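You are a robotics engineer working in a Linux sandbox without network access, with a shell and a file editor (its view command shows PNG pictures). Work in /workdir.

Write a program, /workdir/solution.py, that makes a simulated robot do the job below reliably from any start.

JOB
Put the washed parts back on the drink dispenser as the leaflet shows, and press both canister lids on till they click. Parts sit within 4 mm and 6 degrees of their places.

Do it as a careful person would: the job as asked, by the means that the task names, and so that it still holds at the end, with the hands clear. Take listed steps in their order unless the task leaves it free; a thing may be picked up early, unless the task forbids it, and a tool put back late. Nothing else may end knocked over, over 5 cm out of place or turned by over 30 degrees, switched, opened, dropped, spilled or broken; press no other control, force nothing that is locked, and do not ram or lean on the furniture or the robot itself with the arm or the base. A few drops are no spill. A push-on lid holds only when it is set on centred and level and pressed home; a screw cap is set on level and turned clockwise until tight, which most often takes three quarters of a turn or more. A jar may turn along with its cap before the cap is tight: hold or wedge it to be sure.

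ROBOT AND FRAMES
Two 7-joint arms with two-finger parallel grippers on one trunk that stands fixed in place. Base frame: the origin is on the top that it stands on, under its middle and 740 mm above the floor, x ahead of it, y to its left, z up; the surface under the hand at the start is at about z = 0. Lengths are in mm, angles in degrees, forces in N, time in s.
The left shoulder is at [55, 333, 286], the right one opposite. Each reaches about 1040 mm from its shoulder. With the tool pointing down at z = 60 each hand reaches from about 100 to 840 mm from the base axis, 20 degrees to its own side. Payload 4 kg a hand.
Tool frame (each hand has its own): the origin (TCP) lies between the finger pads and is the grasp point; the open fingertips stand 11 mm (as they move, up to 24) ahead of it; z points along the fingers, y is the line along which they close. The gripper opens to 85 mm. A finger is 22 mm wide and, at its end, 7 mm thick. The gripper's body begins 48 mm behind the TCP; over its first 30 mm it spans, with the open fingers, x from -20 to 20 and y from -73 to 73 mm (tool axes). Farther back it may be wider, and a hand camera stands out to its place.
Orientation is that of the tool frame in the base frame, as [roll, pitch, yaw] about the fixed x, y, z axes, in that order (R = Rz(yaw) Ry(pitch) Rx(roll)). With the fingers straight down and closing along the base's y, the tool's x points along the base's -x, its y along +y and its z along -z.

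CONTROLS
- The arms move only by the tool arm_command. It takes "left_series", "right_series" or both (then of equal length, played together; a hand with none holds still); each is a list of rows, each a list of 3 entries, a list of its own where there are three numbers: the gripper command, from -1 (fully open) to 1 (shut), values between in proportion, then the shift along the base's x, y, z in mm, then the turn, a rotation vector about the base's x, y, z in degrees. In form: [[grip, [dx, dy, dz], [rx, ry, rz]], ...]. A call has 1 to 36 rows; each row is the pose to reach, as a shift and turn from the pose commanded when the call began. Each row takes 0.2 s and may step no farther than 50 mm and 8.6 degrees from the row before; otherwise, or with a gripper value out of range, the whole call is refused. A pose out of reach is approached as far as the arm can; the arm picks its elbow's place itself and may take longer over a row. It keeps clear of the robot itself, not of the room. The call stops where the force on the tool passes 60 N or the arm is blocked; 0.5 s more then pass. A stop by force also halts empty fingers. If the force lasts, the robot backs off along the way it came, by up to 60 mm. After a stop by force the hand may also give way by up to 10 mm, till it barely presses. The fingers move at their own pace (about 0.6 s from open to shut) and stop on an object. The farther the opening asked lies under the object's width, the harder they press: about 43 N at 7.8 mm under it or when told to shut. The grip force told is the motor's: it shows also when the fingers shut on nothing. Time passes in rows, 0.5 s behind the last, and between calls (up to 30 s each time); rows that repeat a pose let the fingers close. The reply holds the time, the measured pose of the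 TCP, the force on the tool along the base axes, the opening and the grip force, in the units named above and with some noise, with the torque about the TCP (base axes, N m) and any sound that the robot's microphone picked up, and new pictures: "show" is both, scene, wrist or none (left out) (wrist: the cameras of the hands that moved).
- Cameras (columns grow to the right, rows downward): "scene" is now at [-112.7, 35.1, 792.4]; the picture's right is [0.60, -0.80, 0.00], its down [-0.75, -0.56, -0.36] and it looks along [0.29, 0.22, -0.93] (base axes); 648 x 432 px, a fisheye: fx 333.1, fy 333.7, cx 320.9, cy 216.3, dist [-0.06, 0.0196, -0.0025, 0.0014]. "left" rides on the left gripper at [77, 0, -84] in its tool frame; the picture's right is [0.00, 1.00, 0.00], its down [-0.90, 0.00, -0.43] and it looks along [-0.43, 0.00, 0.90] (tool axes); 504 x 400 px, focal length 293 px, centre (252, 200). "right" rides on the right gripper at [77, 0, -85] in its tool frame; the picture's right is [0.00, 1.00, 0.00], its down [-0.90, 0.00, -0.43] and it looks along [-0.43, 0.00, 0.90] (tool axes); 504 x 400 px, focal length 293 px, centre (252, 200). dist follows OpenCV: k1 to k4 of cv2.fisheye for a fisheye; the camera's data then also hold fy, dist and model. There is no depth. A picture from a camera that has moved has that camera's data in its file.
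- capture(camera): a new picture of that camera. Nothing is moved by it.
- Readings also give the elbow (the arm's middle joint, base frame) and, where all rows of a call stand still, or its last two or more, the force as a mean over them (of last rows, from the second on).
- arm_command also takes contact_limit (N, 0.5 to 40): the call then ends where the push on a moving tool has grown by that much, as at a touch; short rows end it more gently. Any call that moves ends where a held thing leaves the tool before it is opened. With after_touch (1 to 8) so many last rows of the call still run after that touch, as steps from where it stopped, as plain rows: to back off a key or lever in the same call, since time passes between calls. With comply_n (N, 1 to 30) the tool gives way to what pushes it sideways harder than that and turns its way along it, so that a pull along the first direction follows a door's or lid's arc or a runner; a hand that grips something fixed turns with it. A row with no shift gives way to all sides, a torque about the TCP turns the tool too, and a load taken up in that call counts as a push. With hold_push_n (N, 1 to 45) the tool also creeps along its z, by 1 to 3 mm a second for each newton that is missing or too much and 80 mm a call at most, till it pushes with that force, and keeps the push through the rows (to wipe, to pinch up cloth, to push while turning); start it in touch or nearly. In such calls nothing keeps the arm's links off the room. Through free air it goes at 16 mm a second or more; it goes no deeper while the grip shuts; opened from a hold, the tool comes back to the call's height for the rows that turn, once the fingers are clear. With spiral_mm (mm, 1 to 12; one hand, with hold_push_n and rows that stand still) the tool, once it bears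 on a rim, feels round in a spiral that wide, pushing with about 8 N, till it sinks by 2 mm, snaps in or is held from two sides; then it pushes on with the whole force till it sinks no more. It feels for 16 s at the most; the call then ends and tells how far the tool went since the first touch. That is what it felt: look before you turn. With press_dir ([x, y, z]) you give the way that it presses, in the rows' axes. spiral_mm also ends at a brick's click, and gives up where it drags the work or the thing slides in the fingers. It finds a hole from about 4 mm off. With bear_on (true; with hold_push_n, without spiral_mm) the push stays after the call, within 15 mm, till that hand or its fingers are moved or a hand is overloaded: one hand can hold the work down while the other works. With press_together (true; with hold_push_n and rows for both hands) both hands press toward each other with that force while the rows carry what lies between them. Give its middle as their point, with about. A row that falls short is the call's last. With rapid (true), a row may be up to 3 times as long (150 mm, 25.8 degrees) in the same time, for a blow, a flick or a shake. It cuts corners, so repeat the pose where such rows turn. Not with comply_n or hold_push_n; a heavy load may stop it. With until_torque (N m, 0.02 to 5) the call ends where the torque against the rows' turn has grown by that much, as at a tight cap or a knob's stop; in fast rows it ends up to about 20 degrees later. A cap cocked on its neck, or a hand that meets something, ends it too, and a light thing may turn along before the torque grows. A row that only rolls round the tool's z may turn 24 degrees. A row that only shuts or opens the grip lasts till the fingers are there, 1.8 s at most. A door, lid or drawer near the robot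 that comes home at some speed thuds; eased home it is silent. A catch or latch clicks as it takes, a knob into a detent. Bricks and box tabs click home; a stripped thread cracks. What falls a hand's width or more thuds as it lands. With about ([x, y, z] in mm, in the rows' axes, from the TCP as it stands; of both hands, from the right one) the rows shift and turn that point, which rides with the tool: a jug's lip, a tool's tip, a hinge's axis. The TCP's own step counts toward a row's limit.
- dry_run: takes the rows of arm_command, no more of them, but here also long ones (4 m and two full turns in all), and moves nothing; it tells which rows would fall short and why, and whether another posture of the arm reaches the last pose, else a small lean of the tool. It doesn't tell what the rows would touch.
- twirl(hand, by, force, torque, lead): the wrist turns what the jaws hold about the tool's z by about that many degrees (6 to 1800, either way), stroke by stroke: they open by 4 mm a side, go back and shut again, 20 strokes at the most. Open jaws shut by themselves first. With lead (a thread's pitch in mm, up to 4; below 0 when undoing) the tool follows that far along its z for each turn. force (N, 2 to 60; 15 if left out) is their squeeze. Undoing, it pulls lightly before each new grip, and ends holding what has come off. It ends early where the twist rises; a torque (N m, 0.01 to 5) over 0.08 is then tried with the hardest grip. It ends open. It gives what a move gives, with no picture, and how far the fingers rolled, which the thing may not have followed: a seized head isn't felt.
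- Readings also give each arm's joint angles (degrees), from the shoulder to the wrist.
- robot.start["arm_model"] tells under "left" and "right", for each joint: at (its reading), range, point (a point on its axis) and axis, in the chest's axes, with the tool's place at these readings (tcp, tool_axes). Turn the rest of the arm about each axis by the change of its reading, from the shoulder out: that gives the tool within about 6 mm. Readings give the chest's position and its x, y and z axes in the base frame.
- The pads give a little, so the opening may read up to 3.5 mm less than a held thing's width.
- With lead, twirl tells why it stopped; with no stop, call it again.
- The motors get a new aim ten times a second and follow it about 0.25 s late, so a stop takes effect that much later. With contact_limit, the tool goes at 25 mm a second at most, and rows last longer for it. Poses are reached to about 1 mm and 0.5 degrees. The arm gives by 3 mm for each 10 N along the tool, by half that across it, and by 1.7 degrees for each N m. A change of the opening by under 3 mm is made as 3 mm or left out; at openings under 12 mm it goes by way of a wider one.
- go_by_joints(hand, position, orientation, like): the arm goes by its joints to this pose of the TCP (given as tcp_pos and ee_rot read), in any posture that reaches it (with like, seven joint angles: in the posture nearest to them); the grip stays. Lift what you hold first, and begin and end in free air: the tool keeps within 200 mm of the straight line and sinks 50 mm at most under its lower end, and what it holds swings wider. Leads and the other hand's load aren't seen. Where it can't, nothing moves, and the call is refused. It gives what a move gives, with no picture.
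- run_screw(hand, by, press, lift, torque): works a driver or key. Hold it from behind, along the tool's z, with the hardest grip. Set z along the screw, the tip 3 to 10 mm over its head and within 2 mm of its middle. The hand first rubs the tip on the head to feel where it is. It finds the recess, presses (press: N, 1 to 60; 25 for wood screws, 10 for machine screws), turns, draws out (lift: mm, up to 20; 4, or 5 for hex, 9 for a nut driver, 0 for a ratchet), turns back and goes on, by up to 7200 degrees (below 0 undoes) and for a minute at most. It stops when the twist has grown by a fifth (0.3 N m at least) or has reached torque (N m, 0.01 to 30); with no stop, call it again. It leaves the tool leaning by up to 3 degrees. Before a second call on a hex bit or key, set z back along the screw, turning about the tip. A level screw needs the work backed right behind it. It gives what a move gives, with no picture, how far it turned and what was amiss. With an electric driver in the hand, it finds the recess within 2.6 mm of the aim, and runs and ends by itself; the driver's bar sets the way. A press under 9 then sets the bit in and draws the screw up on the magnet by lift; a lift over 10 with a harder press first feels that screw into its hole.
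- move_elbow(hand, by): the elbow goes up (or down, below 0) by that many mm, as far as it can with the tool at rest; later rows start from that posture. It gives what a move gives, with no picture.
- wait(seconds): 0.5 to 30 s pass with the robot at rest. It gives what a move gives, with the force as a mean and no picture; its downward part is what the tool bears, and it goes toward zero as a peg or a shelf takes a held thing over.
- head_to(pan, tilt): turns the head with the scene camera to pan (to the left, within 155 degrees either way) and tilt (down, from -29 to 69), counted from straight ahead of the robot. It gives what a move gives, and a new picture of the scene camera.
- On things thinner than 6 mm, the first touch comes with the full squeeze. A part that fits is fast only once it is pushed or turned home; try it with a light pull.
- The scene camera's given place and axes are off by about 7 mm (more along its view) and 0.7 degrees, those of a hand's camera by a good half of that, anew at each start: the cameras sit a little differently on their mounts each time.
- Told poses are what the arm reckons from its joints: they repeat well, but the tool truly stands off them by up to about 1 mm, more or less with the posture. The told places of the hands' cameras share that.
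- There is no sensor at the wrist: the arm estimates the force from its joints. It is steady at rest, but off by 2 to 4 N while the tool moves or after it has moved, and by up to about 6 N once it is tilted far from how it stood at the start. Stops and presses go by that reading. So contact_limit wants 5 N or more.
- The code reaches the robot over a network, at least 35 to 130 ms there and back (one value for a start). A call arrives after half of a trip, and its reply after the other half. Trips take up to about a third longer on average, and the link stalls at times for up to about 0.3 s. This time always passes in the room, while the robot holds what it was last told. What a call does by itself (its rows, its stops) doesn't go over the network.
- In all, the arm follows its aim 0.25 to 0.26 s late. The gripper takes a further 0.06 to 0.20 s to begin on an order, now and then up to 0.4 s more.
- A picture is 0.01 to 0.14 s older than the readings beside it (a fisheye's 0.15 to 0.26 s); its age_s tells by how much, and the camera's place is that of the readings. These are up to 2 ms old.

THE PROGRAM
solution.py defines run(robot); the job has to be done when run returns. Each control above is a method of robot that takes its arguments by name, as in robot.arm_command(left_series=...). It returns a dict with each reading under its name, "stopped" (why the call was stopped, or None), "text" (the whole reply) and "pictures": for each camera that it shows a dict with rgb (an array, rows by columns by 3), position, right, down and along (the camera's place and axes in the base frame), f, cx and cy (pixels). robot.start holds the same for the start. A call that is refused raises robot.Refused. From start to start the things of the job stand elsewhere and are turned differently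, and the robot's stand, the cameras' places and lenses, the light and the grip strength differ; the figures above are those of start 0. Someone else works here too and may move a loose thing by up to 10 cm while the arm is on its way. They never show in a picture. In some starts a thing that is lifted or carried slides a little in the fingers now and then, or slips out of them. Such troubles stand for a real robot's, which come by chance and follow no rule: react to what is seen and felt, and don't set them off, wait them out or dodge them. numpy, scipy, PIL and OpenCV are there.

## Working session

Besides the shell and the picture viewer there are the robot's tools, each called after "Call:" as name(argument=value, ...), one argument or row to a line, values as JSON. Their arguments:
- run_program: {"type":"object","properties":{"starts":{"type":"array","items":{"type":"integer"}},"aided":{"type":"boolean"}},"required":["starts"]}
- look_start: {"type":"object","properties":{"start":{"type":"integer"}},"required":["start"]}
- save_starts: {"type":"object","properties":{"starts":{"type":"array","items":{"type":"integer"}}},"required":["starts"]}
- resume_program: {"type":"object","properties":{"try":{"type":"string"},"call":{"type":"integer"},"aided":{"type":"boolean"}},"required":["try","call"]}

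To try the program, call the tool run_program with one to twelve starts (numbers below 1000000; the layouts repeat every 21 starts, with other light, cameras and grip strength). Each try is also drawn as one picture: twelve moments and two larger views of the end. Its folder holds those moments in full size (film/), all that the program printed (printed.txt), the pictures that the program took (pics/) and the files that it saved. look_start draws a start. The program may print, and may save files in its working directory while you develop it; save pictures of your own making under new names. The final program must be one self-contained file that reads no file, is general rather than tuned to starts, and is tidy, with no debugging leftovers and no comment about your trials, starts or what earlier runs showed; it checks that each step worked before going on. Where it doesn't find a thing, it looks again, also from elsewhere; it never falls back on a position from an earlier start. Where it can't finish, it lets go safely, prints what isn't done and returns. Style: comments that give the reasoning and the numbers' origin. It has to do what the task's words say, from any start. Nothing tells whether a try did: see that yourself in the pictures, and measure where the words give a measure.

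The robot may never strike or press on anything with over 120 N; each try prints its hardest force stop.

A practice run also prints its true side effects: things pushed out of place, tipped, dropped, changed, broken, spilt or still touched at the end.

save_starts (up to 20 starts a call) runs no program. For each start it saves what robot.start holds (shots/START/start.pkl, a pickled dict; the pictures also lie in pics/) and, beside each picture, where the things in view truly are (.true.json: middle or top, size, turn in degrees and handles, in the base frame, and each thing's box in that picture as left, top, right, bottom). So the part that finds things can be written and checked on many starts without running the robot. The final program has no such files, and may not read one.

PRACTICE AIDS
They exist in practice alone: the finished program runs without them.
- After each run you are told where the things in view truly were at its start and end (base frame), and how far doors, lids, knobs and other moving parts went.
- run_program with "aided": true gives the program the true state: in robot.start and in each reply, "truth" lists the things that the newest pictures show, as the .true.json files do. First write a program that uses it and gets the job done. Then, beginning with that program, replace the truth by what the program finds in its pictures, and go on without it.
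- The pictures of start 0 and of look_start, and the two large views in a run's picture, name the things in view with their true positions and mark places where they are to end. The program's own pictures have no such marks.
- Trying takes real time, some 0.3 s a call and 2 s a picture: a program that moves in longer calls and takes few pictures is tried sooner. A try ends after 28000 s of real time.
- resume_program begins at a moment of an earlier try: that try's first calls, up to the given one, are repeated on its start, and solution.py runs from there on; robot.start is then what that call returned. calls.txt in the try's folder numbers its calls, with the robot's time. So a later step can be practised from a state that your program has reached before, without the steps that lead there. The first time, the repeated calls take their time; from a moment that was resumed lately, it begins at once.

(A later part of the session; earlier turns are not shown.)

```bash
cd /workdir; cat src/c_arm.py src/e_plan.py
```

```text
# ---------------------------------------------------------------------------------- the robot's body

def row_of_balls(start, end, radius, count):
    centres = np.linspace(start, end, count)
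    return np.c_[centres, np.full(count, radius)]


# The head's post: its foot, the flat bar on that, the leaning rod, and the head itself.
HEAD_POST = np.concatenate([
    row_of_balls((0, 0, 10), (0, 0, 70), 54, 3), row_of_balls((-110, 0, 115), (50, 0, 115), 34, 6),
    row_of_balls((0, 0, 130), (-160, 0, 790), 30, 20), [(-160, 0, 800, 110)]])


class Arm:
    """Closed-form kinematics of one seven-joint arm, with its sizes taken from the robot's own model."""

    def __init__(self, start, side):
        model = start["arm_model"][side]
        points = np.array(model["point"] + [model["tcp"]]) + start["chest position"]
        axes = np.array(model["axis"])
        for i, angle in enumerate(model["at"]):  # turn every joint back to zero: the arm then stands upright
            R = Rotation.from_rotvec(-axes[i] / norm(axes[i]) * angle, degrees=True).as_matrix()
            points[i + 1:] = (points[i + 1:] - points[i]) @ R.T + points[i]
            axes[i + 1:] = axes[i + 1:] @ R.T
        self.sign = np.sign(axes[:, 1] + axes[:, 2])
        self.shoulder = np.array([*points[0, :2], points[1, 2]])
        self.offsets = np.diff(points[[0, 2, 6], 1])
        self.lengths = np.diff(points[[1, 3, 5, 7], 2])
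        self.low, self.high = np.array(model["range"]).T
        self.column = row_of_balls(self.shoulder * [1, 1, 0], self.shoulder, 46, 15)

    def forward(self, q):
        """The tool's pose, and balls that fill the links from the shoulder (first 10) to the wrist."""
        t = np.moveaxis(np.asarray(q) * self.sign, -1, 0)
        upper = rot(2, t[0]) @ rot(1, t[1])
        fore = upper @ rot(2, t[2]) @ rot(1, t[3])
        wrist_joint = fore @ rot(2, t[4])
        R = wrist_joint @ rot(1, t[5]) @ rot(2, t[6] + 180)
        elbow = self.shoulder + upper @ [0, self.offsets[0], self.lengths[0]]
        wrist = elbow + fore @ [0, self.offsets[1], self.lengths[1]]
        centres = [self.shoulder + k * upper[..., 1] for k in (-20, 20)]
        centres += [self.shoulder + k * (elbow - self.shoulder) for k in np.arange(1, 9) / 9]
        centres += [elbow + k * fore[..., 1] for k in (-20, 20)]
        centres += [elbow + k * (wrist - elbow) for k in np.arange(1, 6) / 6]
        centres += [wrist + k * wrist_joint[..., 1] for k in (-14, 14)]
        return pose(R, wrist + R[..., 2] * self.lengths[2]), np.stack(centres, -2)

    LINK_RADII = np.array([45] * 2 + [48] * 2 + [52] * 6 + [50] * 7 + [42] * 2, float)

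    def inverse(self, T, swivel):
        """Joint angles for tool poses, with the third joint (the elbow's swivel) given; NaN out of reach."""
        (a, b), (L1, L2, L3) = self.offsets, self.lengths
        d = T[..., :3, 3] - T[..., :3, 2] * L3 - self.shoulder
        t3 = np.radians(swivel * self.sign[2]) + 0 * d[..., 0]
        c3, s3 = np.cos(t3), np.sin(t3)
        A, B = 2 * L1 * L2, 2 * a * L2 * s3
        C = (d ** 2).sum(-1) - a * a - b * b - L1 * L1 - L2 * L2 - 2 * a * b * c3
        with np.errstate(invalid="ignore"):
            t4 = np.arctan2(B, A) + np.arccos(C / np.hypot(A, B))
            vx, vy = L2 * np.sin(t4) * c3 - b * s3, a + L2 * np.sin(t4) * s3 + b * c3
            out = np.sqrt(d[..., 0] ** 2 + d[..., 1] ** 2 - vy ** 2)
        t1 = np.arctan2(d[..., 1], d[..., 0]) - np.arctan2(vy, out)
        t2 = np.arctan2(out, d[..., 2]) - np.arctan2(vx, L1 + L2 * np.cos(t4))
        t = list(np.degrees([t1, t2, t3, t4]))
        M = np.swapaxes(rot(2, t[0]) @ rot(1, t[1]) @ rot(2, t[2]) @ rot(1, t[3]), -1, -2) @ T[..., :3, :3]
        k = np.where(M[..., 0, 2] >= 0, 1, -1)  # of the wrist's two solutions, the one with less twist
        t += list(np.degrees([np.arctan2(k * M[..., 1, 2], k * M[..., 0, 2]),
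                              k * np.arccos(np.clip(M[..., 2, 2], -1, 1)),
                              np.arctan2(k * M[..., 2, 1], -k * M[..., 2, 0]) - np.pi]))
        return (np.stack(t, -1) * self.sign + 180) % 360 - 180

    def spare(self, q):
        """Degrees left to the nearest joint limit; the arm falls short once its elbow is within 20 of straight."""
        left = np.minimum(q - self.low, self.high - q).min(-1)
        return np.nan_to_num(np.minimum(left, q[..., 3] - 20), nan=-99)


# ---------------------------------------------------------------------------------- planning

# The room round the dispenser, in its frame: the wall on its left, the window behind it, and the
# counter on its right, which belongs to other work and is not examined, so the hands stay above it.
WALL_X, WINDOW_Y, OTHER_WORK_X, OTHER_WORK_Z = -640, 495, 720, 270
SWIVELS = np.array([0, -25, 25, -50, 50, -80, 80])
LEVERS = np.array([12, 12, 8, 9, 5, 5, 2.5])  # mm that a degree of each joint moves the hand, at most
FAR = 40.0  # gaps wider than this need not be known exactly

# Gaps to keep: to things, to the robot itself, and above the counter. Slow straight moves may pass
# closely (the robot's own guard stops at 7 by these balls); joint moves stray, and pass over parts
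# that may have been moved unseen (up to 90 tall).
CLOSE, WIDE, GATE = np.array([2, 7, 3]), np.array([15, 17, 100]), np.array([20, 21, 108])

Way = namedtuple("Way", "cost tools joints")  # a straight-line path, from a working pose out to free air
Plan = namedtuple("Plan", "cost hand thing grasp take put")


def begun_at(way, tool):
    """The tool poses of a way, moved so that it begins at a slightly different pose."""
    places = np.array(way.tools)[:, :3, 3]
    return pose(tool[:3, :3], places - places[0] + tool[:3, 3])


class Hand:
    """One arm: its kinematics, its latest readings, the opening asked of it, and what it holds."""

    def __init__(self, start, side):
        self.side, self.arm, self.mount = side, Arm(start, side), Mount()
        self.opening, self.load, self.grasp, self.grasped, self.other = OPEN, None, None, 0, None
        self.knocked = False  # whether its load has struck something since it was last measured
        self.read(start)
        self.sight = inv(self.tool) @ told_pose(start["pictures"][side])  # the camera in the tool frame

    def read(self, reply):
        self.q = np.array(reply[f"{self.side}_joint angles"])
        R = Rotation.from_euler("xyz", reply[f"{self.side}_ee_rot"], degrees=True).as_matrix()
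        self.tool = pose(R, reply[f"{self.side}_tcp_pos"])
        self.width = float(np.clip(reply[f"{self.side}_gripper_width"], 0, OPEN))
        self.force = np.array(reply[f"{self.side}_wrist_force"])

    def balls(self, q=None, widths=None):
        """Centres and radii of the links and the hand, for one posture or many."""
        tool, links = self.arm.forward(self.q if q is None else q)
        hand = np.unique(np.concatenate([hand_balls(w) for w in widths or [self.width]]), axis=0)
        return np.concatenate([links, apply(tool, hand[:, :3])], -2), np.r_[Arm.LINK_RADII, hand[:, 3]]

    def body(self):
        return np.r_[self.arm.column, np.c_[self.balls()]]


def sweep(a, b, step):
    """Postures on the straight joint move from a to b, so that the hand moves by `step` mm at most."""
    return np.linspace(a, b, int(np.abs(b - a) @ LEVERS / step) + 2)


def ball_gaps(centres, radii, balls):
    """For each posture, the least gap between its balls and a fixed set."""
    gaps = np.full(centres.shape[:2], FAR)
    for group in np.array_split(balls, len(balls) // 12 + 1):
        low, high = group[:, :3].min(0), group[:, :3].max(0)
        near = (np.abs(centres - (low + high) / 2) < (high - low) / 2 + group[:, 3].max() + 100).all(-1)
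        apart = norm(centres[near][:, None] - group[:, :3], axis=-1) - group[:, 3]
        gaps[near] = np.minimum(gaps[near], apart.min(1) - np.broadcast_to(radii, near.shape)[near])
    return gaps.min(1)


class Room:
    """The things known so far, and the search for postures and paths that keep clear of them."""

    def __init__(self):
        self.things, self.dispenser = [], None
        self.snags = []  # hands and tool poses that could not be reached, though the models saw no reason
        self.floor = 175  # till the counter has been looked over, paths also clear the 265 mm leaflet

    def distance(self, points, radii, without=None):
        """Gap from each ball to the nearest wall or thing."""
        radii = np.broadcast_to(radii, points.shape[:-1])
        gaps = np.full(radii.shape, FAR)
        if self.dispenser:
            x, y, z = np.moveaxis(apply(inv(self.dispenser.T), points), -1, 0)
            walls = np.minimum(x - WALL_X, WINDOW_Y - y)
            other_work = corner_distance(np.maximum(OTHER_WORK_X - x, -100 - y), z - OTHER_WORK_Z)
            gaps = np.minimum(gaps, np.minimum(walls, other_work) - radii)
        low = points[..., 2] - radii < 280 + FAR  # nothing on the counter is taller
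        points, radii, least = points[low], radii[low], gaps[low]
        for thing in self.things:
            if thing is not without:
                local = apply(inv(thing.T), points)
                near = (np.abs(local - thing.shape.middle) - thing.shape.half).max(1) - radii < least
                if near.any():
                    least[near] = np.minimum(least[near], thing.shape.distance(local[near]) - radii[near])
        gaps[low] = least
        return gaps

    def gaps(self, hand, q, widths, load=None, without=None, whole=False):
        """For each posture: the gaps to things, to the robot itself, and to the counter.

        Of the other arm only the fixed column counts unless `whole`, as it can be moved.
        """
        centres, radii = hand.balls(q, widths)
        upper_arm = centres[:, :10]
        if load is not None:
            carried = apply(hand.arm.forward(q)[0] @ load.T, load.shape.hull)
            centres, radii = np.concatenate([centres, carried], 1), np.r_[radii, np.zeros(carried.shape[1])]
        things = self.distance(centres[:, 2:], radii[2:], without).min(1)  # the shoulder stays where it is
        other = hand.other.body() if whole else hand.other.arm.column
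        robot = np.minimum(ball_gaps(centres, radii, np.r_[HEAD_POST, other]),
                           ball_gaps(centres[:, 17:], radii[17:], hand.arm.column))
        own = norm(centres[:, 17:, None] - upper_arm[:, None, [0, 1, 3, 5]], axis=-1).min(-1) - radii[17:] - 52
        return np.c_[things, np.minimum(robot, own.min(1)), (centres[..., 2] - radii)[:, 10:].min(1) - self.floor]

    def postures(self, hand, tools, widths, without=None, margins=CLOSE):
        """For each tool pose and swivel: the joint angles, and a cost that is infinite where they won't do."""
        q = hand.arm.inverse(tools[..., None, :, :], SWIVELS)
        spare = hand.arm.spare(q)
        cost = np.full(spare.shape, np.inf)
        for k in range(len(SWIVELS)):  # wider swivels only where narrower ones left something to wish for
            todo = (spare[..., k] > 0.5) & (cost.min(-1) > 5 + abs(SWIVELS[k]) / 5)
            if todo.any():
                room = self.gaps(hand, q[..., k, :][todo], widths, None, without) - margins
                squeeze = np.maximum(10 - room[:, :2], 0).sum(1) + np.maximum(12 - spare[..., k][todo], 0)
                cost[..., k][todo] = np.where(room.min(1) >= 0, abs(SWIVELS[k]) / 5 + 1.5 * squeeze, np.inf)
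        for snagged, T in self.snags:
            alike = (norm(tools[..., :3, 3] - T[:3, 3], axis=-1) < 15) & ((tools * T)[..., :3, :3].sum((-1, -2)) > 2.98)
            cost[alike & (snagged is hand)] += 40
        return q, cost

    def way_out(self, hand, q, widths, load=None, rise=0, without=None):
        """A path of small straight steps from a posture to free air, the first `rise` mm straight up."""
        ring = rot(2, np.arange(0, 360, 30))[..., 0]
        headings = np.r_[[[0, 0, 1]], ring * 0.25 + [0, 0, 0.97], ring * 0.7 + [0, 0, 0.7], ring]
        tools, joints = [hand.arm.forward(q)[0]], [q]
        room = self.gaps(hand, q[None], widths, load, without)[0]
        while (room < GATE).any():
            risen = tools[-1][2, 3] - tools[0][2, 3]
            steps = headings[:1] * min(12, rise - risen) if risen < rise - 0.1 else headings * 12
            nexts = shifted(tools[-1], steps)
            q = hand.arm.inverse(nexts, joints[0][2])
            ok = (hand.arm.spare(q) > min(2, hand.arm.spare(joints[0]) - 0.1)) & (np.abs(q - joints[-1]).max(1) < 15)
            if len(tools) > 34 or not ok.any():
                return None
            nexts, q, steps = nexts[ok], q[ok], steps[ok]
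            empty, laden = (self.gaps(hand, q, widths, carried, without) for carried in (None, load))
            upward = steps[:, 2] == norm(steps, axis=1)  # a part may slide up along what it sat in
            allowed = (empty >= np.minimum(CLOSE, room)).all(1) & (upward | (laden >= CLOSE + [4, 0, 0]).all(1))
            worth = np.minimum(laden - GATE, 0) @ [1, 1, 0] * 0.5 * (room[2] > GATE[2] - 30) + steps[:, 2] + upward
            if not allowed.any():
                return None
            best = np.argmax(np.where(allowed, worth, -np.inf))
            tools.append(nexts[best])
            joints.append(q[best])
            room = laden[best]
        return Way(len(tools) / 2, tools, joints)

    def best_way(self, hand, q, cost, widths, load, rise, without=None):
        """The cheapest of a grasp's postures from which there is a way out, or None."""
        for index in np.argsort(cost, axis=None)[:4]:
            index = np.unravel_index(index, cost.shape)
            way = np.isfinite(cost[index]) and self.way_out(hand, q[index], widths, load, rise, without)
            if way:
                return way._replace(cost=way.cost + cost[index])
        return None

    def waypoints(self, hand, heights, rolls, spacing=21):
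        """Postures with the fingers down, all round the arm's column, for some angles of the last joint."""
        grid = itertools.product((270, 390, 520), range(-168, 169, spacing), heights, rolls)
        radius, bearing, z, roll = np.array(list(grid)).T
        tools = shifted(at(z=z, yaw=bearing) @ pose(DOWN, radius[:, None] * [1, 0, 0]), hand.arm.shoulder * [1, 1, 0])
        q = hand.arm.inverse(tools, 0)
        q[:, 6] = roll
        return q[hand.arm.spare(q) > 0]

    def route(self, hand, goal, whole):
        """Postures that lead to a goal by straight joint moves, or None (a lazily checked road map)."""
        def gaps(q):
            return self.gaps(hand, q, [hand.width], hand.load, whole=whole)

        margins = np.minimum(WIDE, gaps(np.array([hand.q, goal])).min(0) - 1)

        def free(a, b):
            q = sweep(a, b, 30)
            return all((gaps(part) >= margins).all() for part in (q[2::5], q) if len(part))

        if free(hand.q, goal):
            return goal[None]
        nodes = self.waypoints(hand, (240, 340, 440), (hand.q[6], goal[6]))
        nodes = np.r_[[hand.q, goal], nodes[(gaps(nodes) >= GATE).all(1)]]
        lengths = norm((nodes[:, None] - nodes) * LEVERS, axis=-1) + 80
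        lengths[0, 1] = lengths[1, 0] = 0  # zero stands for no road
        checked = set()
        for _ in range(400):
            before = dijkstra(lengths, indices=1, return_predecessors=True)[1]
            if before[0] < 0:
                break
            path = [0]
            while path[-1] != 1:
                path.append(before[path[-1]])
            for a, b in zip(path, path[1:]):
                if (a, b) not in checked and not free(nodes[a], nodes[b]):
                    lengths[a, b] = lengths[b, a] = 0
                    break
                checked.add((a, b))
            else:
                return nodes[path[1:]]
        return None

    def free_places(self, kind, toward):
        """Poses for a part on the open counter, well within an arm's reach; those nearest a point come first."""
        grid = itertools.product(range(-500, 551, 50), range(-250, 251, 50), np.arange(0, 360 / len(kind.turns), 45))
        x, y, yaw = np.array(list(grid)).T
        places = self.dispenser.T @ at(x, y, 0, yaw)
        feet = norm(places[:, None, :3, 3] - [(0, 0, 0), (60, 330, 0), (60, -330, 0)], axis=2).min(1)
        places = places[(self.distance(apply(places, kind.shape.hull), 0).min(1) > 20) & (feet > 190) & (feet < 640)]
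        return places[np.argsort(norm(places[:, :3, 3] - toward, axis=1))]

    def way_to(self, hand, goal, rise):
        """The best way for a hand to bring its load to a goal, or None."""
        q, cost = self.postures(hand, goal @ hand.load.kind.turns @ inv(hand.load.T), parting(hand.grasped))
        cost += np.nan_to_num(np.abs(q[..., 6] - hand.q[6])) / 60
        return self.best_way(hand, q, cost, parting(hand.grasped), hand.load, rise)

    def transfer(self, hand, thing, goal, rise):
        """The best plan by which this hand takes a thing to a goal, or None."""
        kind = thing.kind
        holds = np.array([grasp.tool for grasp in kind.takes])
        ends = [T @ kind.turns @ holds[:, None] for T in (goal, thing.T)]
        q = np.zeros((2, len(holds), len(kind.turns), len(SWIVELS), 7))
        cost = np.full(q.shape[:-1], np.inf)
        for width in {grasp.width for grasp in kind.takes}:
            todo = np.array([grasp.width == width for grasp in kind.takes])
            for end, widths in enumerate((parting(width), reaching(width))):
                if todo.any():
                    q[end, todo], cost[end, todo] = self.postures(hand, ends[end][todo], widths, thing)
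                    todo &= np.isfinite(cost[end]).any((1, 2))
        cost += np.nan_to_num(np.abs(q[..., 6] - hand.q[6])) / 60  # rather not roll the wrist far
        totals = cost.min((2, 3)).sum(0) + [grasp.cost for grasp in kind.takes]
        lift = 30 if thing.loose else max(30, kind.stages[0])  # it may have to be taken out of its seat again
        for i in np.argsort(totals)[:10]:
            if np.isfinite(totals[i]):
                grasp = kind.takes[i]
                load = Thing(kind, inv(grasp.tool))
                put = self.best_way(hand, q[0, i], cost[0, i], parting(grasp.width), load, rise, thing)
                take = put and self.best_way(hand, q[1, i], cost[1, i], reaching(grasp.width), load, lift, thing)
                if take:
                    return Plan(grasp.cost + put.cost + take.cost, hand, thing, grasp, take, put)
        return None
```

```bash
cd /workdir; cat src/f_body.py src/h_job.py
```

```text
# ---------------------------------------------------------------------------------- moving

class Body:
    """Moves the arms along planned paths, takes pictures, and keeps the hands' readings up to date."""

    def __init__(self, robot):
        self.robot, self.room, self.head = robot, Room(), Mount()
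        self.hands = [Hand(robot.start, side) for side in ("left", "right")]
        self.hands[0].other, self.hands[1].other = self.hands[::-1]
        self.clicks, self.lost = 0, None  # lost: a part that has gone, with the pose that it last had

    def order(self, control, **arguments):
        reply = getattr(self.robot, control)(**arguments)
        for hand in self.hands:
            hand.read(reply)
        self.clicks += bool(re.search(r"heard:.*(snap|click)", reply["text"]))
        for hand in self.hands:
            if hand.load and hand.width < 0.6 * hand.grasped:  # the jaws have shut on nothing
                self.lost, hand.load = Thing(hand.load.kind, hand.tool @ hand.load.T), None
                raise Trouble(f"the {self.lost.kind.name} slipped out")
        return reply

    def view(self, picture, hand=None):
        """A picture of a hand's camera or the head's; all but that hand itself is masked generously."""
        far = np.concatenate([HEAD_POST] + [other.body() for other in self.hands if other is not hand])
        far[:, 3] = 1.1 * far[:, 3] + 3
        if hand is None:
            return View(picture, told_pose(picture), self.head, far)
        own = hand.body()
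        own[own[:, 3] > 40, 3] += 6
        # The camera's told place and the TCP's disagree by a millimetre; the TCP is the one that is steered.
        return View(picture, hand.tool @ hand.sight, hand.mount, np.r_[far, own], [pads(hand.width, hand.tool)])

    def look(self, hand):
        return self.view(self.robot.capture(camera=hand.side)["pictures"][hand.side], hand)

    def rows(self, hand, tools, **options):
        """One call with a row for each tool pose. A stop resets the commanded pose, so rows start from the measured."""
        grip = float(1 - 2 * hand.opening / OPEN)
        series = [[grip, six[:3].tolist(), six[3:].tolist()] for six in (difference(hand.tool, T) for T in tools)]
        return self.order("arm_command", show="none", **{f"{hand.side}_series": series}, **options)

    def glide(self, hand, tools, step=14, **options):
        """Straight moves through tool poses, `step` mm or 5 degrees a row; gives the reason of a stop, or None."""
        poses = []
        for a, b in zip([hand.tool, *tools], tools):
            six = difference(a, b)
            count = int(max(norm(six[:3]) / step, norm(six[3:]) / 5)) + 1
            for part in nudge(six * np.arange(1, count + 1)[:, None] / count):
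                poses.append(pose(part[:3, :3] @ a[:3, :3], a[:3, 3] + part[:3, 3]))
        for first in range(0, len(poses), 36):
            stopped = self.rows(hand, poses[first:first + 36], **options)["stopped"]
            if stopped:
                return stopped
        return None if near(hand.tool, tools[-1], 4, 3) else "fell short"

    def grip(self, hand, opening):
        if opening != hand.opening:
            hand.opening = opening
            self.rows(hand, [hand.tool] * 4)

    def back_out(self, hand, tools):
        """Leaves along a way from wherever on it the hand has stopped."""
        nearest = np.argmin(norm(tools[:, :3, 3] - hand.tool[:3, 3], axis=1))
        self.glide(hand, tools[min(nearest + 1, len(tools) - 1):])

    def rise(self, hand):
        """Brings the hand out into free air, if it is not there."""
        if (self.room.gaps(hand, hand.q[None], [hand.width], hand.load) < WIDE).any():
            way = self.room.way_out(hand, hand.q, [hand.width], hand.load)
            self.glide(hand, way.tools[1:] if way else [shifted(hand.tool, (0, 0, 60))], contact_limit=15)

    def follow(self, hand, path):
        """Joint moves through postures, in pieces short enough for the robot to keep to their line."""
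        for goal in path:
            count = int(np.abs(goal - hand.q)[:6].max() / 45) + 1
            for q in np.linspace(hand.q, goal, count + 1)[1:]:
                T = hand.arm.forward(q)[0]
                angles = Rotation.from_matrix(T[:3, :3]).as_euler("xyz", degrees=True)
                try:
                    stopped = self.order("go_by_joints", hand=hand.side, position=T[:3, 3].tolist(),
                                         orientation=angles.tolist(), like=q.tolist())["stopped"]
                except self.robot.Refused:  # close to the other arm, only rows are taken
                    stopped = self.glide(hand, hand.arm.forward(sweep(hand.q, q, 40)[1:])[0], step=45)
                if stopped:
                    raise Trouble(f"the {hand.side} arm was {stopped}")

    def parking(self, hand, inward):
        """Postures in free air, with the shoulder turned toward the other arm by `inward` degrees at most."""
        spots = self.room.waypoints(hand, (240, 340, 440), (hand.q[6], -90, 90), 7)
        spots = spots[spots[:, 0] < inward]
        return spots[(self.room.gaps(hand, spots, [hand.width], hand.load) >= GATE).all(1)]

    def park(self, hand, spots, worth=0):
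        """Goes to a near and worthy one of some postures, past the other arm as it stands; tells whether it did."""
        self.rise(hand)
        for spot in spots[np.argsort(np.abs(spots - hand.q) @ LEVERS - worth)][:8]:
            path = self.room.route(hand, spot, whole=True)
            if path is not None:
                self.follow(hand, path)
                return True
        return False

    def make_way(self, hand, postures):
        """Moves the other arm aside if it stands near any of this arm's postures; tells whether it is clear now."""
        other = hand.other
        centres, radii = hand.balls(postures, [OPEN])
        fine = np.c_[centres.reshape(-1, 3), np.tile(radii, len(postures))]
        coarse = fine[fine[:, 3] > 20] + [0, 0, 0, 20]  # the large balls, grown to cover the small ones
        if hand.load:
            coarse = np.r_[coarse, np.c_[hand.arm.forward(postures)[0][:, :3, 3], np.full(len(postures), 120)]]

        def gaps(q):
            """Its shoulder cannot leave, but it can turn its narrow side; so there half of the gap will do."""
            centres, radii = other.balls(q)
            return np.minimum(ball_gaps(centres[:, 5:], radii[5:], coarse),
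                              2 * ball_gaps(centres[:, :5], radii[:5], fine))

        if gaps(other.q[None])[0] > 25:
            return True
        spots = self.parking(other, 50)  # farther in stands the head's post
        room = gaps(spots)
        enough = min(room.max(initial=0) - 4, 25)
        return gaps(other.q[None])[0] > enough or self.park(other, spots[room > enough], 100 * room[room > enough])

    def travel(self, hand, goal, then=()):
        """Goes to a posture in free air, with the other arm clear of the way there and of the postures `then`."""
        self.rise(hand)
        for _ in range(2):
            path = self.room.route(hand, goal, whole=False)
            if path is not None:
                postures = [sweep(a, b, 90) for a, b in zip([hand.q, *path], path)] + [[q] for q in then[::3]]
                if self.make_way(hand, np.concatenate(postures)):
                    return self.follow(hand, path)
            self.park(hand, self.parking(hand, 5))  # it may be this arm that hems the other one in
        raise Trouble(f"the {hand.side} arm finds no way")


# ---------------------------------------------------------------------------------- the job

TOUCH = 8  # N: a stop at this push is clear of the arm's 2 to 4 N of force error, and harms nothing
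PRESS = 36  # N: push fits go home under 6 to 30 N

# How a part may slide and pivot between the jaws, a little or a lot (tool frame), and sit amiss (its own frame).
TIPS = nudge([(x, 0, z, 0, turn, 0) for x in range(-3, 4) for z in range(-3, 9) for turn in range(-6, 7, 2)])
SWINGS = nudge([(x, 0, z, 0, turn, 0) for x in range(-8, 9, 2) for z in range(-6, 15, 2) for turn in range(-30, 31, 3)])
PERCHES = nudge([(x, y, z, a, b, 0) for x in range(-6, 7, 3) for y in range(-6, 7, 3) for z in range(3, 19, 3)
                 for a in range(-12, 13, 4) for b in range(-12, 13, 4)])
# Where to try a part that lands on a rim; the tightest seats have 1 mm of play to each side.
PECKS = [(0, 0), (0, 0), (1.5, 0), (-1.5, 0), (0, 1.5), (0, -1.5), (1.5, 1.5), (-1.5, -1.5), (1.5, -1.5), (-1.5, 1.5)]


class Job:
    """Takes the leaflet's steps one by one."""

    def __init__(self, robot):
        self.body = Body(robot)
        self.room, self.scout = self.body.room, Scout(self.body)

    def plan(self, things, goal, rise=30):
        plans = [self.room.transfer(hand, thing, goal, rise) for thing in things for hand in self.body.hands]
        return min(filter(None, plans), key=lambda plan: plan.cost, default=None)

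    def approach(self, hand, thing, way):
        """Goes down to a grasp, looking on the way whether the part still lies there; gives the way as it went."""
        body, kind, planned = self.body, thing.kind, thing.T
        others = [other for other in self.room.things if other is not thing]
        tools, freedom = np.array(way.tools), [1, 1, 0, 0, 0, 1] if thing.loose else [2] * 6
        for leg in (slice(0), slice(None, 1, -1), slice(1, None, -1)):  # at the top, 24 mm short, at the part
            if len(tools[leg]) and body.glide(hand, tools[leg], contact_limit=TOUCH):
                self.room.snags.append((hand, tools[0]))
                body.back_out(hand, tools)
                raise Trouble(f"the hand did not get down to the {kind.name}")
            view, top = body.look(hand), not len(tools[leg])
            if top and thing.loose:
                there = self.scout.refresh(view, thing)
                thing.T = kind.nearest_turn(thing.T, planned)
                if self.room.gaps(hand, np.array(way.joints), [hand.width], without=thing)[:, 0].min() < 0:
                    raise Trouble(f"something has come to lie close to the {kind.name}")
            else:
                trial = Thing(kind, thing.T)
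                fit([(trial, view)], {trial: freedom}, [5, 3, 2, 2, 1.5, 1.5], others)
                there = view.support(trial, others)[0] > 0.6 * kind.least
                print("   below", view.support(trial, others), difference(thing.T, trial.T))
                thing.T = trial.T if there else thing.T
            if not there and (top or not thing.loose):
                self.room.things.remove(thing)
                body.lost = thing
            if not (there and near(planned, thing.T, 6, 6)):
                body.back_out(hand, tools)
                raise Trouble(f"the {kind.name} is not where it was")
            tools = begun_at(way, thing.T @ inv(planned) @ way.tools[0])
        return tools

    def take(self, plan):
        """Picks the part up and brings it out into free air."""
        body, hand, thing, grasp, way = self.body, plan.hand, plan.thing, plan.grasp, plan.take
        body.travel(hand, way.joints[-1], way.joints)
        body.grip(hand, reaching(grasp.width)[1])
        tools = self.approach(hand, thing, way)
        body.grip(hand, 0)
        if not max(grasp.width - 4, 0.8) < hand.width < grasp.width + 3:
            body.grip(hand, reaching(grasp.width)[1])
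            body.back_out(hand, tools)
            raise Trouble(f"the fingers did not close on the {thing.kind.name}")
        self.room.things.remove(thing)
        # The jaws centre the part and turn it square to them; what else the hand is off by stays.
        off = difference(np.eye(4), inv(hand.tool) @ tools[0]) * [1, 0, 1, 0, 1, 0]
        hand.load, hand.grasp, hand.grasped = Thing(thing.kind, nudge(off) @ inv(grasp.tool)), grasp, hand.width
        stopped = body.glide(hand, tools[1:])
        if stopped:
            raise Trouble(f"lifting the {thing.kind.name} {stopped}")

    def measure(self, hand, beneath=()):
        """One picture shows the held part and what it goes on, so that errors of the camera cancel."""
        view, load, tool = self.body.look(hand), hand.load, hand.tool
        part = Thing(load.kind, tool @ load.T)
        things = self.room.things + [part]
        closing = load.T[1, :3] ** 2  # the jaws fix all but sliding between them and pivoting about their line
        held, slid, pivoted = ([*(shift - (shift - 0.5) * closing), *(pivot * closing + 0.05)]
                               for shift, pivot in ((0.5, 0), (1, 0), (2, 2)))
        contact = at(z=fingertip(hand.width) - 5)
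        sunk = shifted(part.T, np.arange(2, 13)[:, None] * [0, 0, -1])
        tipped, swung = (tool @ contact @ moves @ inv(hand.grasp.tool @ contact) for moves in (TIPS, SWINGS))
        # A pivot can always be bent to fit a little better, so it needs a clear lead, or a knock to explain it.
        surprises = [(sunk, slid, 0.03), (tipped, pivoted, 0.11), (swung, pivoted, 0.03 if hand.knocked else 0.16)]
        support, _ = locate(view, part, things, held, surprises)
        load.T, hand.knocked = inv(tool) @ part.T, False
        for thing in beneath:
            before = thing.T
            fit([(thing, view)], {thing: [1, 1, 0, 0, 0, 0.3]}, [5, 3, 2, 2, 1.5, 1.5], things)
            if view.evidence(thing, things) < 50:  # a sliver that shows past the load would only mislead
                thing.T = before
        return support

    def lower(self, hand, way, goal, beneath, stages):
        """Brings the load down a way, measuring it again at some heights; tells whether it arrived."""
        body, start = self.body, hand.load.T

        def aim(height=0):
            return shifted(hand.load.kind.nearest_turn(goal(), way.tools[0] @ start) @ inv(hand.load.T), (0, 0, height))

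        def aligned(height):
            for _ in range(3):
                self.measure(hand, beneath)
                if not near(aim(), way.tools[0], 8, 5):  # the way was not planned for this
                    return False
                if near(hand.tool, aim(height), 0.7, 0.5):
                    break
                body.glide(hand, [aim(height)] * 2, contact_limit=TOUCH)
            return True

        self.measure(hand, beneath)
        if not near(aim(), way.tools[0], 8, 5):
            return False
        path = [T for T in begun_at(way, aim())[::-1] if T[2, 3] > aim(stages[0])[2, 3]]
        for height in stages:
            hand.knocked = bool(body.glide(hand, path + [aim(height)], contact_limit=TOUCH))
            if hand.knocked or not aligned(height):
                return False
            path = []
        # Where the part lands on a rim, it is lifted and tried again a little to each side.
        for count, (x, y) in enumerate(PECKS):
            aside = goal()[:3, :3] @ (x, y, 0)
            if count:
                body.glide(hand, [shifted(hand.tool, (0, 0, 4)), shifted(aim(hand.tool[2, 3] + 4 - aim()[2, 3]), aside)])
            body.glide(hand, [shifted(aim(-3), aside)], step=3, contact_limit=TOUCH)
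            self.measure(hand, beneath)
            print(hand.load.kind.name, "peck", x, y, "short", difference(aim(), hand.tool))
            if not near(aim(), way.tools[0], 8, 5):
                return False
            if hand.tool[2, 3] - aim()[2, 3] < 2.5:
                return True
        return False

    def deliver(self, hand, way, goal, beneath=(), stages=(20,)):
        """Sets the load down at a goal and lets go. If it shifts in the jaws, the way there is planned anew."""
        body, kind = self.body, hand.load.kind
        for _ in range(3):
            body.travel(hand, way.joints[-1], way.joints)
            if self.lower(hand, way, goal, beneath, stages):
                thing, hand.load = Thing(kind, hand.tool @ hand.load.T), None
                self.room.things.append(thing)
                body.grip(hand, parting(hand.grasped)[1])
                body.glide(hand, begun_at(way, hand.tool)[1:])
                return thing
            self.room.snags.append((hand, way.tools[0]))
            body.back_out(hand, np.array(way.tools))
            way = self.room.way_to(hand, goal(), stages[0])
            if way is None:
                break
        raise Trouble(f"the {kind.name} could not be set down")

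    def set_aside(self, hand):
        """Frees a hand by setting its load down on the counter."""
        for place in self.room.free_places(hand.load.kind, hand.tool[:3, 3])[:200]:
            way = self.room.way_to(hand, place, 30)
            if way:
                self.deliver(hand, way, lambda: place).T = place
                return
        raise Trouble(f"there is no place for the {hand.load.kind.name}")

    def relay(self, thing, goal):
        """Moves a part that no single grasp brings to its goal to a place from which one does."""
        kind, found = thing.kind, []
        self.room.things.remove(thing)
        for place in self.room.free_places(kind, (thing.T[:3, 3] + goal[:3, 3]) / 2):
            second = self.plan([Thing(kind, place)], goal, kind.stages[0])
            first = second and self.plan([thing], place)
            if first:
                found.append((first.cost + second.cost, first, place))
                if len(found) == 6:
                    break
        self.room.things.append(thing)
        if not found:
            raise Trouble(f"no grasp takes the {kind.name} to its place")
        _, plan, place = min(found, key=lambda item: item[0])
        self.take(plan)
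        self.deliver(plan.hand, plan.put, lambda: place).T = place

    def preview(self, plan, things):
        """Measures what a part will go on with the empty hand, from where it will bring the part."""
        self.body.grip(plan.hand, parting(plan.grasp.width)[1])
        self.body.travel(plan.hand, plan.put.joints[-1])
        view = self.body.look(plan.hand)
        fit([(thing, view) for thing in things], {thing: [3, 3, 0, 0, 0, 1] for thing in things},
            [6, 4, 3, 2, 1.5, 1.5], self.room.things)

    def fit_in(self, plan, seat, again):
        """Takes a part to its seat, which is measured on what the part rests on."""
        kind, clicks = plan.thing.kind, self.body.clicks
        beneath = [self.room.dispenser]
        beneath += [thing for thing in self.room.things if thing.kind in RESTS_ON.get(kind, ())
                    and thing.seat is not None and abs(thing.seat[0, 3] - seat[0, 3]) < 50]
        base = beneath[-1]
        if (kind is PAN or again) and plan.thing.loose:
            self.preview(plan, beneath)
        self.take(plan)
        watched = [] if kind is PAN else beneath  # the pan fills the picture
        thing = self.deliver(plan.hand, plan.put, lambda: base.T @ inv(base.seat) @ seat, watched, kind.stages)
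        self.inspect(plan.hand, thing, seat)
        if kind is LID:
            self.press(plan.hand, thing, clicks)
        thing.seat = seat

    def inspect(self, hand, thing, seat):
        """Looks whether a part that was let go has sunk into its seat."""
        view, D, kind = self.body.look(hand), self.room.dispenser, thing.kind
        yaw = yaw_of(D.T if len(kind.turns) > 4 else kind.nearest_turn(thing.T, D.T))
        thing.T = at(*thing.T[:2, 3], seat[2, 3], yaw)
        support, amiss = locate(view, thing, self.room.things, [2, 2, 0, 0, 0, 2],
                                [(thing.T @ PERCHES, [2, 2, 2, 2, 2, 2], 0.1)])
        settle(thing, [view], self.room.things)
        print("   sits", difference(seat, inv(D.T) @ thing.T), round(support, 2), amiss)
        if not near(D.T @ seat, thing.T, 6, 5) or amiss:
            raise Trouble(f"the {kind.name} does not sit in its place")

    def press(self, hand, lid, clicks):
        """Presses the lid's middle with the shut fingertips, till more than `clicks` clicks have been heard."""
        body, gate, R = self.body, hand.tool, hand.tool[:3, :3]
        body.grip(hand, 0)
        corner = R @ [11 * -np.sign(R[2, 0]) * (abs(R[2, 0]) > 0.1), 0, fingertip(0)]  # the lowest, if it leans
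        touch = pose(R, apply(lid.T, np.array([0, 0, 19]))[0] - corner)
        body.glide(hand, [shifted(touch, (0, 0, 15)), shifted(touch, (0, 0, 4))], contact_limit=TOUCH)
        # The arm gives by 3 mm for each 10 N; 1 mm rows keep the push from overshooting.
        body.glide(hand, [shifted(touch, (0, 0, -15))], step=1, contact_limit=PRESS)
        print("pressed", hand.force, body.clicks - clicks)
        if body.clicks == clicks:
            body.rows(hand, [hand.tool] * 10, hold_push_n=45, press_dir=[0, 0, -1])
        body.glide(hand, [shifted(touch, (0, 0, 15)), gate])
        if body.clicks == clicks:
            raise Trouble("the lid did not click")

    def free_hands(self):
        for hand in self.body.hands:
            self.body.rise(hand)
            if hand.load:
                self.set_aside(hand)

    def step(self, kind, seat):
        """One step of the leaflet; tells whether it is done. After any trouble, it goes on from what is then known."""
        for attempt in range(12):
            try:
                self.free_hands()
                if self.body.lost:
                    lost, self.body.lost = self.body.lost, None
                    self.scout.recover(lost)
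                things = [thing for thing in self.room.things if thing.kind is kind and thing.seat is None]
                if not things:
                    self.scout.survey()
                    if kind in self.scout.missing(self.room.things):
                        print(f"the {kind.name} is not to be seen")
                        return False
                    continue
                things = [thing for thing in things if not thing.loose] or things  # one that lies amiss comes first
                goal = self.room.dispenser.T @ seat
                plan = self.plan(things, goal, kind.stages[0])
                if plan:
                    self.fit_in(plan, seat, attempt > 0)
                    return True
                self.relay(min(things, key=lambda thing: norm(thing.T[:3, 3] - goal[:3, 3])), goal)
            except (Trouble, self.body.robot.Refused) as trouble:
                print(trouble)
        return False

    def stand_back(self):
        """Ends with both hands empty and away from the dispenser."""
        body = self.body
        with suppress(Trouble, body.robot.Refused):
            self.free_hands()
        for hand in body.hands:
            with suppress(Trouble, body.robot.Refused):
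                if hand.load:  # no place was found for it: it is lowered till something bears it
                    body.glide(hand, [shifted(hand.tool, (0, 0, -hand.tool[2, 3]))], contact_limit=TOUCH)
                    hand.load = None
                    body.grip(hand, parting(hand.grasped)[1])
                    body.glide(hand, [shifted(hand.tool, (0, 0, 80))])
                if self.room.dispenser and norm((hand.tool - self.room.dispenser.T)[:2, 3]) < 220:
                    spots = body.parking(hand, 50)
                    apart = norm((hand.arm.forward(spots)[0] - self.room.dispenser.T)[:, :2, 3], axis=1)
                    body.park(hand, spots[apart > 220])


def run(robot):
    job, steps = Job(robot), list(STEPS)
    try:
        job.scout.find_all()
        while steps and job.step(*steps[0]):
            steps.pop(0)
    except (Trouble, robot.Refused) as trouble:
        print(trouble)
    job.stand_back()
    print("Not done: " + ", ".join(kind.name for kind, _ in steps) if steps else "All parts are in place.")
```

```bash
cd /workdir; cat src/d_vision.py
```

```text
# ---------------------------------------------------------------------------------- seeing

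def sample(image, pixels):
    """The image's values at pixel places given in a 2-D array of them; zero outside the image."""
    return cv2.remap(image, np.ascontiguousarray(pixels, np.float32), None, cv2.INTER_LINEAR)


def blur(image, sigma):
    return cv2.GaussianBlur(image, (0, 0), sigma)


class Mount:
    """How a camera truly sits, as a pose in the frame that the robot tells for it."""

    def __init__(self):
        self.T = np.eye(4)


def told_pose(picture):
    axes = np.array([picture["right"], picture["down"], picture["along"]]).T
    return pose(Rotation.from_matrix(axes).as_matrix(), picture["position"])


class View:
    """One picture, with its camera and what of the robot may stand in front: balls, and the finger pads."""

    def __init__(self, picture, told, mount, balls, fingers=()):
        self.told, self.mount, self.dist = told, mount, picture.get("dist")
        self.focal = np.array([picture["f"], picture.get("fy") or picture["f"]])
        self.centre = np.array([picture["cx"], picture["cy"]]) - 0.5
        self.balls = balls[norm(balls[:, :3] - self.told[:3, 3], axis=1) > balls[:, 3] + 32]  # not its own housing
        self.fingers = fingers
        # The square root evens out edges in light and in shade.
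        rgb = picture["rgb"].astype(np.float32)
        self.tone = np.sqrt(blur(rgb, 0.7) / np.float32(np.percentile(rgb, 90) + 1) + 0.02)
        # Edge directions as (cos, sin) of the doubled angle, about 1 long on any clear edge. Slow
        # ramps, as at shadows, are taken out first; the camera's grain sets what counts as clear.
        gx, gy = cv2.Sobel(self.tone, -1, 1, 0, scale=1 / 8), cv2.Sobel(self.tone, -1, 0, 1, scale=1 / 8)
        xx, xy, yy = (blur((a * b).sum(2), 0.6) for a, b in ((gx, gx), (gx, gy), (gy, gy)))
        self.grain = float(np.sqrt(np.percentile(xx + yy, 35)))
        crisp = np.maximum((gx * (gx - blur(gx, 3)) + gy * (gy - blur(gy, 3))).sum(2), 0)
        strongest = cv2.dilate(crisp, np.ones((5, 5))) + (3 * self.grain + 0.004) ** 2
        strength = np.sqrt(crisp / strongest) * crisp / (crisp + (2 * self.grain) ** 2)
        self.lines = np.dstack([xx - yy, 2 * xy]) * (strength / (xx + yy + 1e-9))[..., None]
        # Colour, free of the camera's cast: the bulk of any picture is the grey counter.
        log = np.log(blur(rgb, 1.0) + 4)
        light = log[log[..., 1] > np.percentile(log[..., 1], 40)]
        self.colour = log - np.median(light, 0)

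    @property
    def camera(self):
        return self.told @ self.mount.T

    @property
    def eye(self):
        return self.camera[:3, 3]

    def lens(self, points):
        """Pixels of points given in the camera's frame."""
        if self.dist is None:
            return points[..., :2] / np.maximum(points[..., 2:], 1) * self.focal + self.centre
        aside = norm(points[..., :2], axis=-1, keepdims=True) + 1e-9
        angle = np.arctan2(aside, points[..., 2:])
        angle = angle * np.polyval([*self.dist[::-1], 1], angle ** 2)
        return points[..., :2] / aside * angle * self.focal + self.centre

    def project(self, points):
        return self.lens(apply(inv(self.camera), points))

    def shows(self, points, margin=0.5):
        """Which points lie in the picture, and not behind the robot."""
        shown = (np.abs(self.project(points) - self.centre) < self.centre - 4).all(-1)
        ray, to_ball = points[shown] - self.eye, self.balls[:, :3] - self.eye
        length = norm(ray, axis=1, keepdims=True)
        along = (ray / length) @ to_ball.T
        reach = self.balls[:, 3] + margin
        behind = ((to_ball ** 2).sum(1) - along ** 2 < reach ** 2) & (along > 0) & (along < length + self.balls[:, 3])
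        shown[shown] = ~behind.any(1)
        return shown

    def trace(self, T, points, tangents):
        """Pixels, normals and pixels per mm along the edge, for edge points of a thing at pose T."""
        local = inv(self.camera) @ T
        pixels = self.lens(apply(local, points))
        along = self.lens(apply(local, points + tangents)) - pixels
        scale = norm(along, axis=-1) + 1e-9
        return pixels, along[..., ::-1] * [1, -1] / scale[..., None], scale

    def edges(self, thing, others=()):
        """The thing's edge points and tangents that this picture can show, and their share of all."""
        points, tangents = thing.shape.edges(apply(inv(thing.T), self.eye)[0])
        world = apply(thing.T, points)
        shown = self.shows(world)
        for other in (*others, *self.fingers):
            if other is not thing and shown.any():
                into = inv(other.T)
                shown[shown] = ~other.shape.hides(apply(into, world[shown]), apply(into, self.eye)[0], 0.5)
        return points[shown], tangents[shown], shown.mean()

    def match(self, pixels, normals, tolerance):
        """How far along each normal the best edge lies, preferring near ones, and how clear it is."""
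        reach = int(2.5 * tolerance + 2)
        offsets = np.arange(-reach, reach + 0.1, 0.5)
        across = pixels[:, None] + offsets[:, None] * normals[:, None]
        profile = sum(sample(self.tone, across + k * normals[:, None, ::-1] * [1, -1]) for k in (-1.5, 0, 1.5)) / 3
        slope = norm(profile[:, 2:] - profile[:, :-2], axis=2)
        before, here, after = slope[:, :-2], slope[:, 1:-1], slope[:, 2:]
        clear = here ** 2 / (here ** 2 + (3 * self.grain + 0.012) ** 2)
        worth = clear * (here >= after) * (here > before) * np.exp(-0.5 * (offsets[2:-2] / tolerance) ** 2)
        best = np.arange(len(pixels)), worth.argmax(1)
        fine = 0.25 * (before[best] - after[best]) / np.minimum(before[best] - 2 * here[best] + after[best], -1e-6)
        return offsets[2:-2][best[1]] + np.clip(fine, -0.25, 0.25), clear[best] * (worth[best] > 0.01)

    def agreement(self, thing, others):
        """For each bit of edge that can show: how well the picture bears it out (up to 1), and its pixels."""
        points, tangents, share = self.edges(thing, others)
        if len(points) < 12:
            return np.zeros(1), np.ones(1), 0
        pixels, normals, scale = self.trace(thing.T, points, tangents)
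        return (sample(self.lines, pixels[None])[0] * doubled(normals)).sum(1), scale * thing.shape.step, share

    def support(self, thing, others=()):
        """How well the picture bears the thing's edges out on average, and what share of them it could show."""
        agreement, lengths, share = self.agreement(thing, others)
        return np.average(agreement, weights=lengths), share

    def evidence(self, thing, others=()):
        """The pixels of edge that are borne out, less what a fit finds by chance."""
        agreement, lengths, _ = self.agreement(thing, others)
        return (agreement - 0.15) @ lengths

    def has_colour(self, thing, others=()):
        """Whether the picture has the colour of the thing's kind just inside its edges."""
        inside = 0.8 * self.edges(thing, others)[0] + 0.2 * thing.shape.middle
        red, green, blue = sample(self.colour, self.project(apply(thing.T, inside))[None])[0].T
        tint = np.median([green, red - green, blue - green], axis=1)
        return (thing.kind.colour[0] < tint).all() and (tint < thing.kind.colour[1]).all()


def doubled(normals):
    x, y = normals[..., 0], normals[..., 1]
    return np.stack([x * x - y * y, 2 * x * y], -1)


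def fit(sights, freedom, tolerances, others=()):
    """Moves things and mounts till the models' edges lie on the pictures' (Gauss-Newton).

    sights: pairs of a thing and a view. freedom: for each body that may move, how far it is likely to
    be off, as three shifts and three turns in its own frame. tolerances: pixels, one for each round.
    """
    if not sights:
        return
    bodies = list(freedom)
    starts = [body.T for body in bodies]
    stiffness = 1 / (np.concatenate([freedom[body] for body in bodies]) + 1e-3) ** 2
    x = np.zeros(len(stiffness))
    for turn, tolerance in enumerate(tolerances):
        if turn % 3 == 0:
            shown = [view.edges(thing, others) for thing, view in sights]
        H, g = np.diag(stiffness), -stiffness * x
        for (thing, view), (points, tangents, _) in zip(sights, shown):
            if len(points) < 8:
                continue
            pixels, normals, scale = view.trace(thing.T, points, tangents)
            gap, weight = view.match(pixels, normals, tolerance)
            weight = weight / (1 + (2 * gap / tolerance) ** 2) * np.minimum(scale * thing.shape.step / 10, 1)
            local = inv(view.camera) @ thing.T
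            seen = apply(local, points)
            rate = np.stack([((view.lens(seen + step) - pixels) * normals).sum(1) for step in np.eye(3) / 10], 1) * 10
            J = np.zeros((len(points), len(x)))
            for body, lever, push in ((thing, points, rate @ local[:3, :3]), (view.mount, seen, -rate)):
                if body in freedom:
                    i = 6 * bodies.index(body)
                    J[:, i:i + 6] = np.c_[push, np.radians(np.cross(lever, push))]
            H += J.T @ (J * weight[:, None])
            g += J.T @ (weight * gap)
        x += np.linalg.solve(H, g)
        for body, start, six in zip(bodies, starts, x.reshape(-1, 6)):
            body.T = start @ nudge(six)


def settle(thing, views, others):
    """Takes one of the poses that a thing is easily mistaken for, if the pictures clearly speak for it."""
    others = [other for other in others if other is not thing]
    for T in [thing.T @ mistake for mistake in thing.kind.mistakes]:
        rival = Thing(thing.kind, T)
        fit([(rival, view) for view in views], {rival: [2, 2, 0, 0, 0, 1]}, [3, 2, 1.5], others)
        if sum(view.evidence(rival, others) - view.evidence(thing, others) for view in views) > 10:
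            thing.T = rival.T


def locate(view, thing, others, freedom, surprises):
    """Fits a thing where it is expected, unless the picture clearly speaks for one of some surprises.

    surprises: triples of the poses to try, the freedom to fit them with, and the support they must gain.
    Gives the support, and the number of the surprise that won (0 for none).
    """
    points, tangents, _ = view.edges(thing, others)
    _, normals, scale = view.trace(thing.T, points, tangents)
    lines, trials = blur(view.lines, 2.5), [(thing.T, freedom, 0, 0)]
    for number, (poses, loose, handicap) in enumerate(surprises if len(points) > 12 else (), 1):
        pixels = view.project(apply(poses, points))
        scores = (sample(lines, pixels) * doubled(normals)).sum(2) @ scale
        for _ in range(min(4, len(poses) // 4)):  # the best few that look different
            best = scores.argmax()
            trials.append((poses[best], loose, handicap, number))
            scores[norm(pixels - pixels[best], axis=2).mean(1) < 4] = -np.inf
    results = []
    for T, loose, handicap, number in trials:
        thing.T = T
        fit([(thing, view)], {thing: loose}, [5, 3, 2, 2, 1.5, 1.5], others)
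        support = view.support(thing, others)[0]
        results.append((support - handicap, support, number, thing.T))
    print("   trials", [(r[2], round(r[1], 2)) for r in results])
    _, support, number, thing.T = max(results, key=lambda result: result[0])
    return support, number


def candidates(view, shape, rest, yaws, centre, reach, cell, count):
    """The likeliest poses of a shape that rests in a given way, within a square on the counter.

    A level slice of the room looks the same wherever a thing stands in it. So the picture's edge
    directions are laid out on a grid for each height, and each edge point of the model, at each yaw,
    adds one shifted window of these grids to the score of all places at once.
    """
    half = int(reach / cell)
    rim = int(norm(np.abs(shape.middle) + shape.half) / cell) + int(norm(rest[:2, 3]) / cell) + 2
    ticks = np.arange(-half - rim, half + rim + 1) * cell
    grid = np.stack(np.meshgrid(centre[0] + ticks, centre[1] + ticks, [0], indexing="ij"), -1)[:, :, 0]
    spread = max(0.6, 0.6 * cell * view.focal[0] / norm(view.eye - [*centre, 0]))
    lines, slices, scores = blur(view.lines, spread), {}, []
    for yaw in yaws:
        T = at(*centre, 0, yaw) @ rest
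        points, tangents = shape.edges(apply(inv(T), view.eye)[0])
        points, tangents = (part[::len(points) // 120 + 1] for part in (points, tangents))
        _, normals, scale = view.trace(T, points, tangents)
        cells = np.round((apply(T, points) - [*centre, 0]) / cell).astype(int) + [rim, rim, 0]
        score = np.zeros((2 * half + 1, 2 * half + 1), np.float32)
        for (i, j, level), weights in zip(cells, doubled(normals) * scale[:, None] / scale.sum()):
            if level not in slices:
                slices[level] = cv2.split(sample(lines, view.project(grid + [0, 0, level * cell])))
            for layer, weight in zip(slices[level], weights):
                cv2.scaleAdd(layer[i:i + len(score), j:j + len(score)], weight, score, score)
        scores.append(score)
    best = np.max(scores, 0)
    peaks = np.argwhere(best == cv2.dilate(best, np.ones((7, 7))))
    peaks = peaks[np.argsort(-best[tuple(peaks.T)])[:count]]
    return [(best[i, j], at(*grid[i + rim, j + rim], yaws[np.argmax([s[i, j] for s in scores])]) @ rest)
            for i, j in peaks]
```

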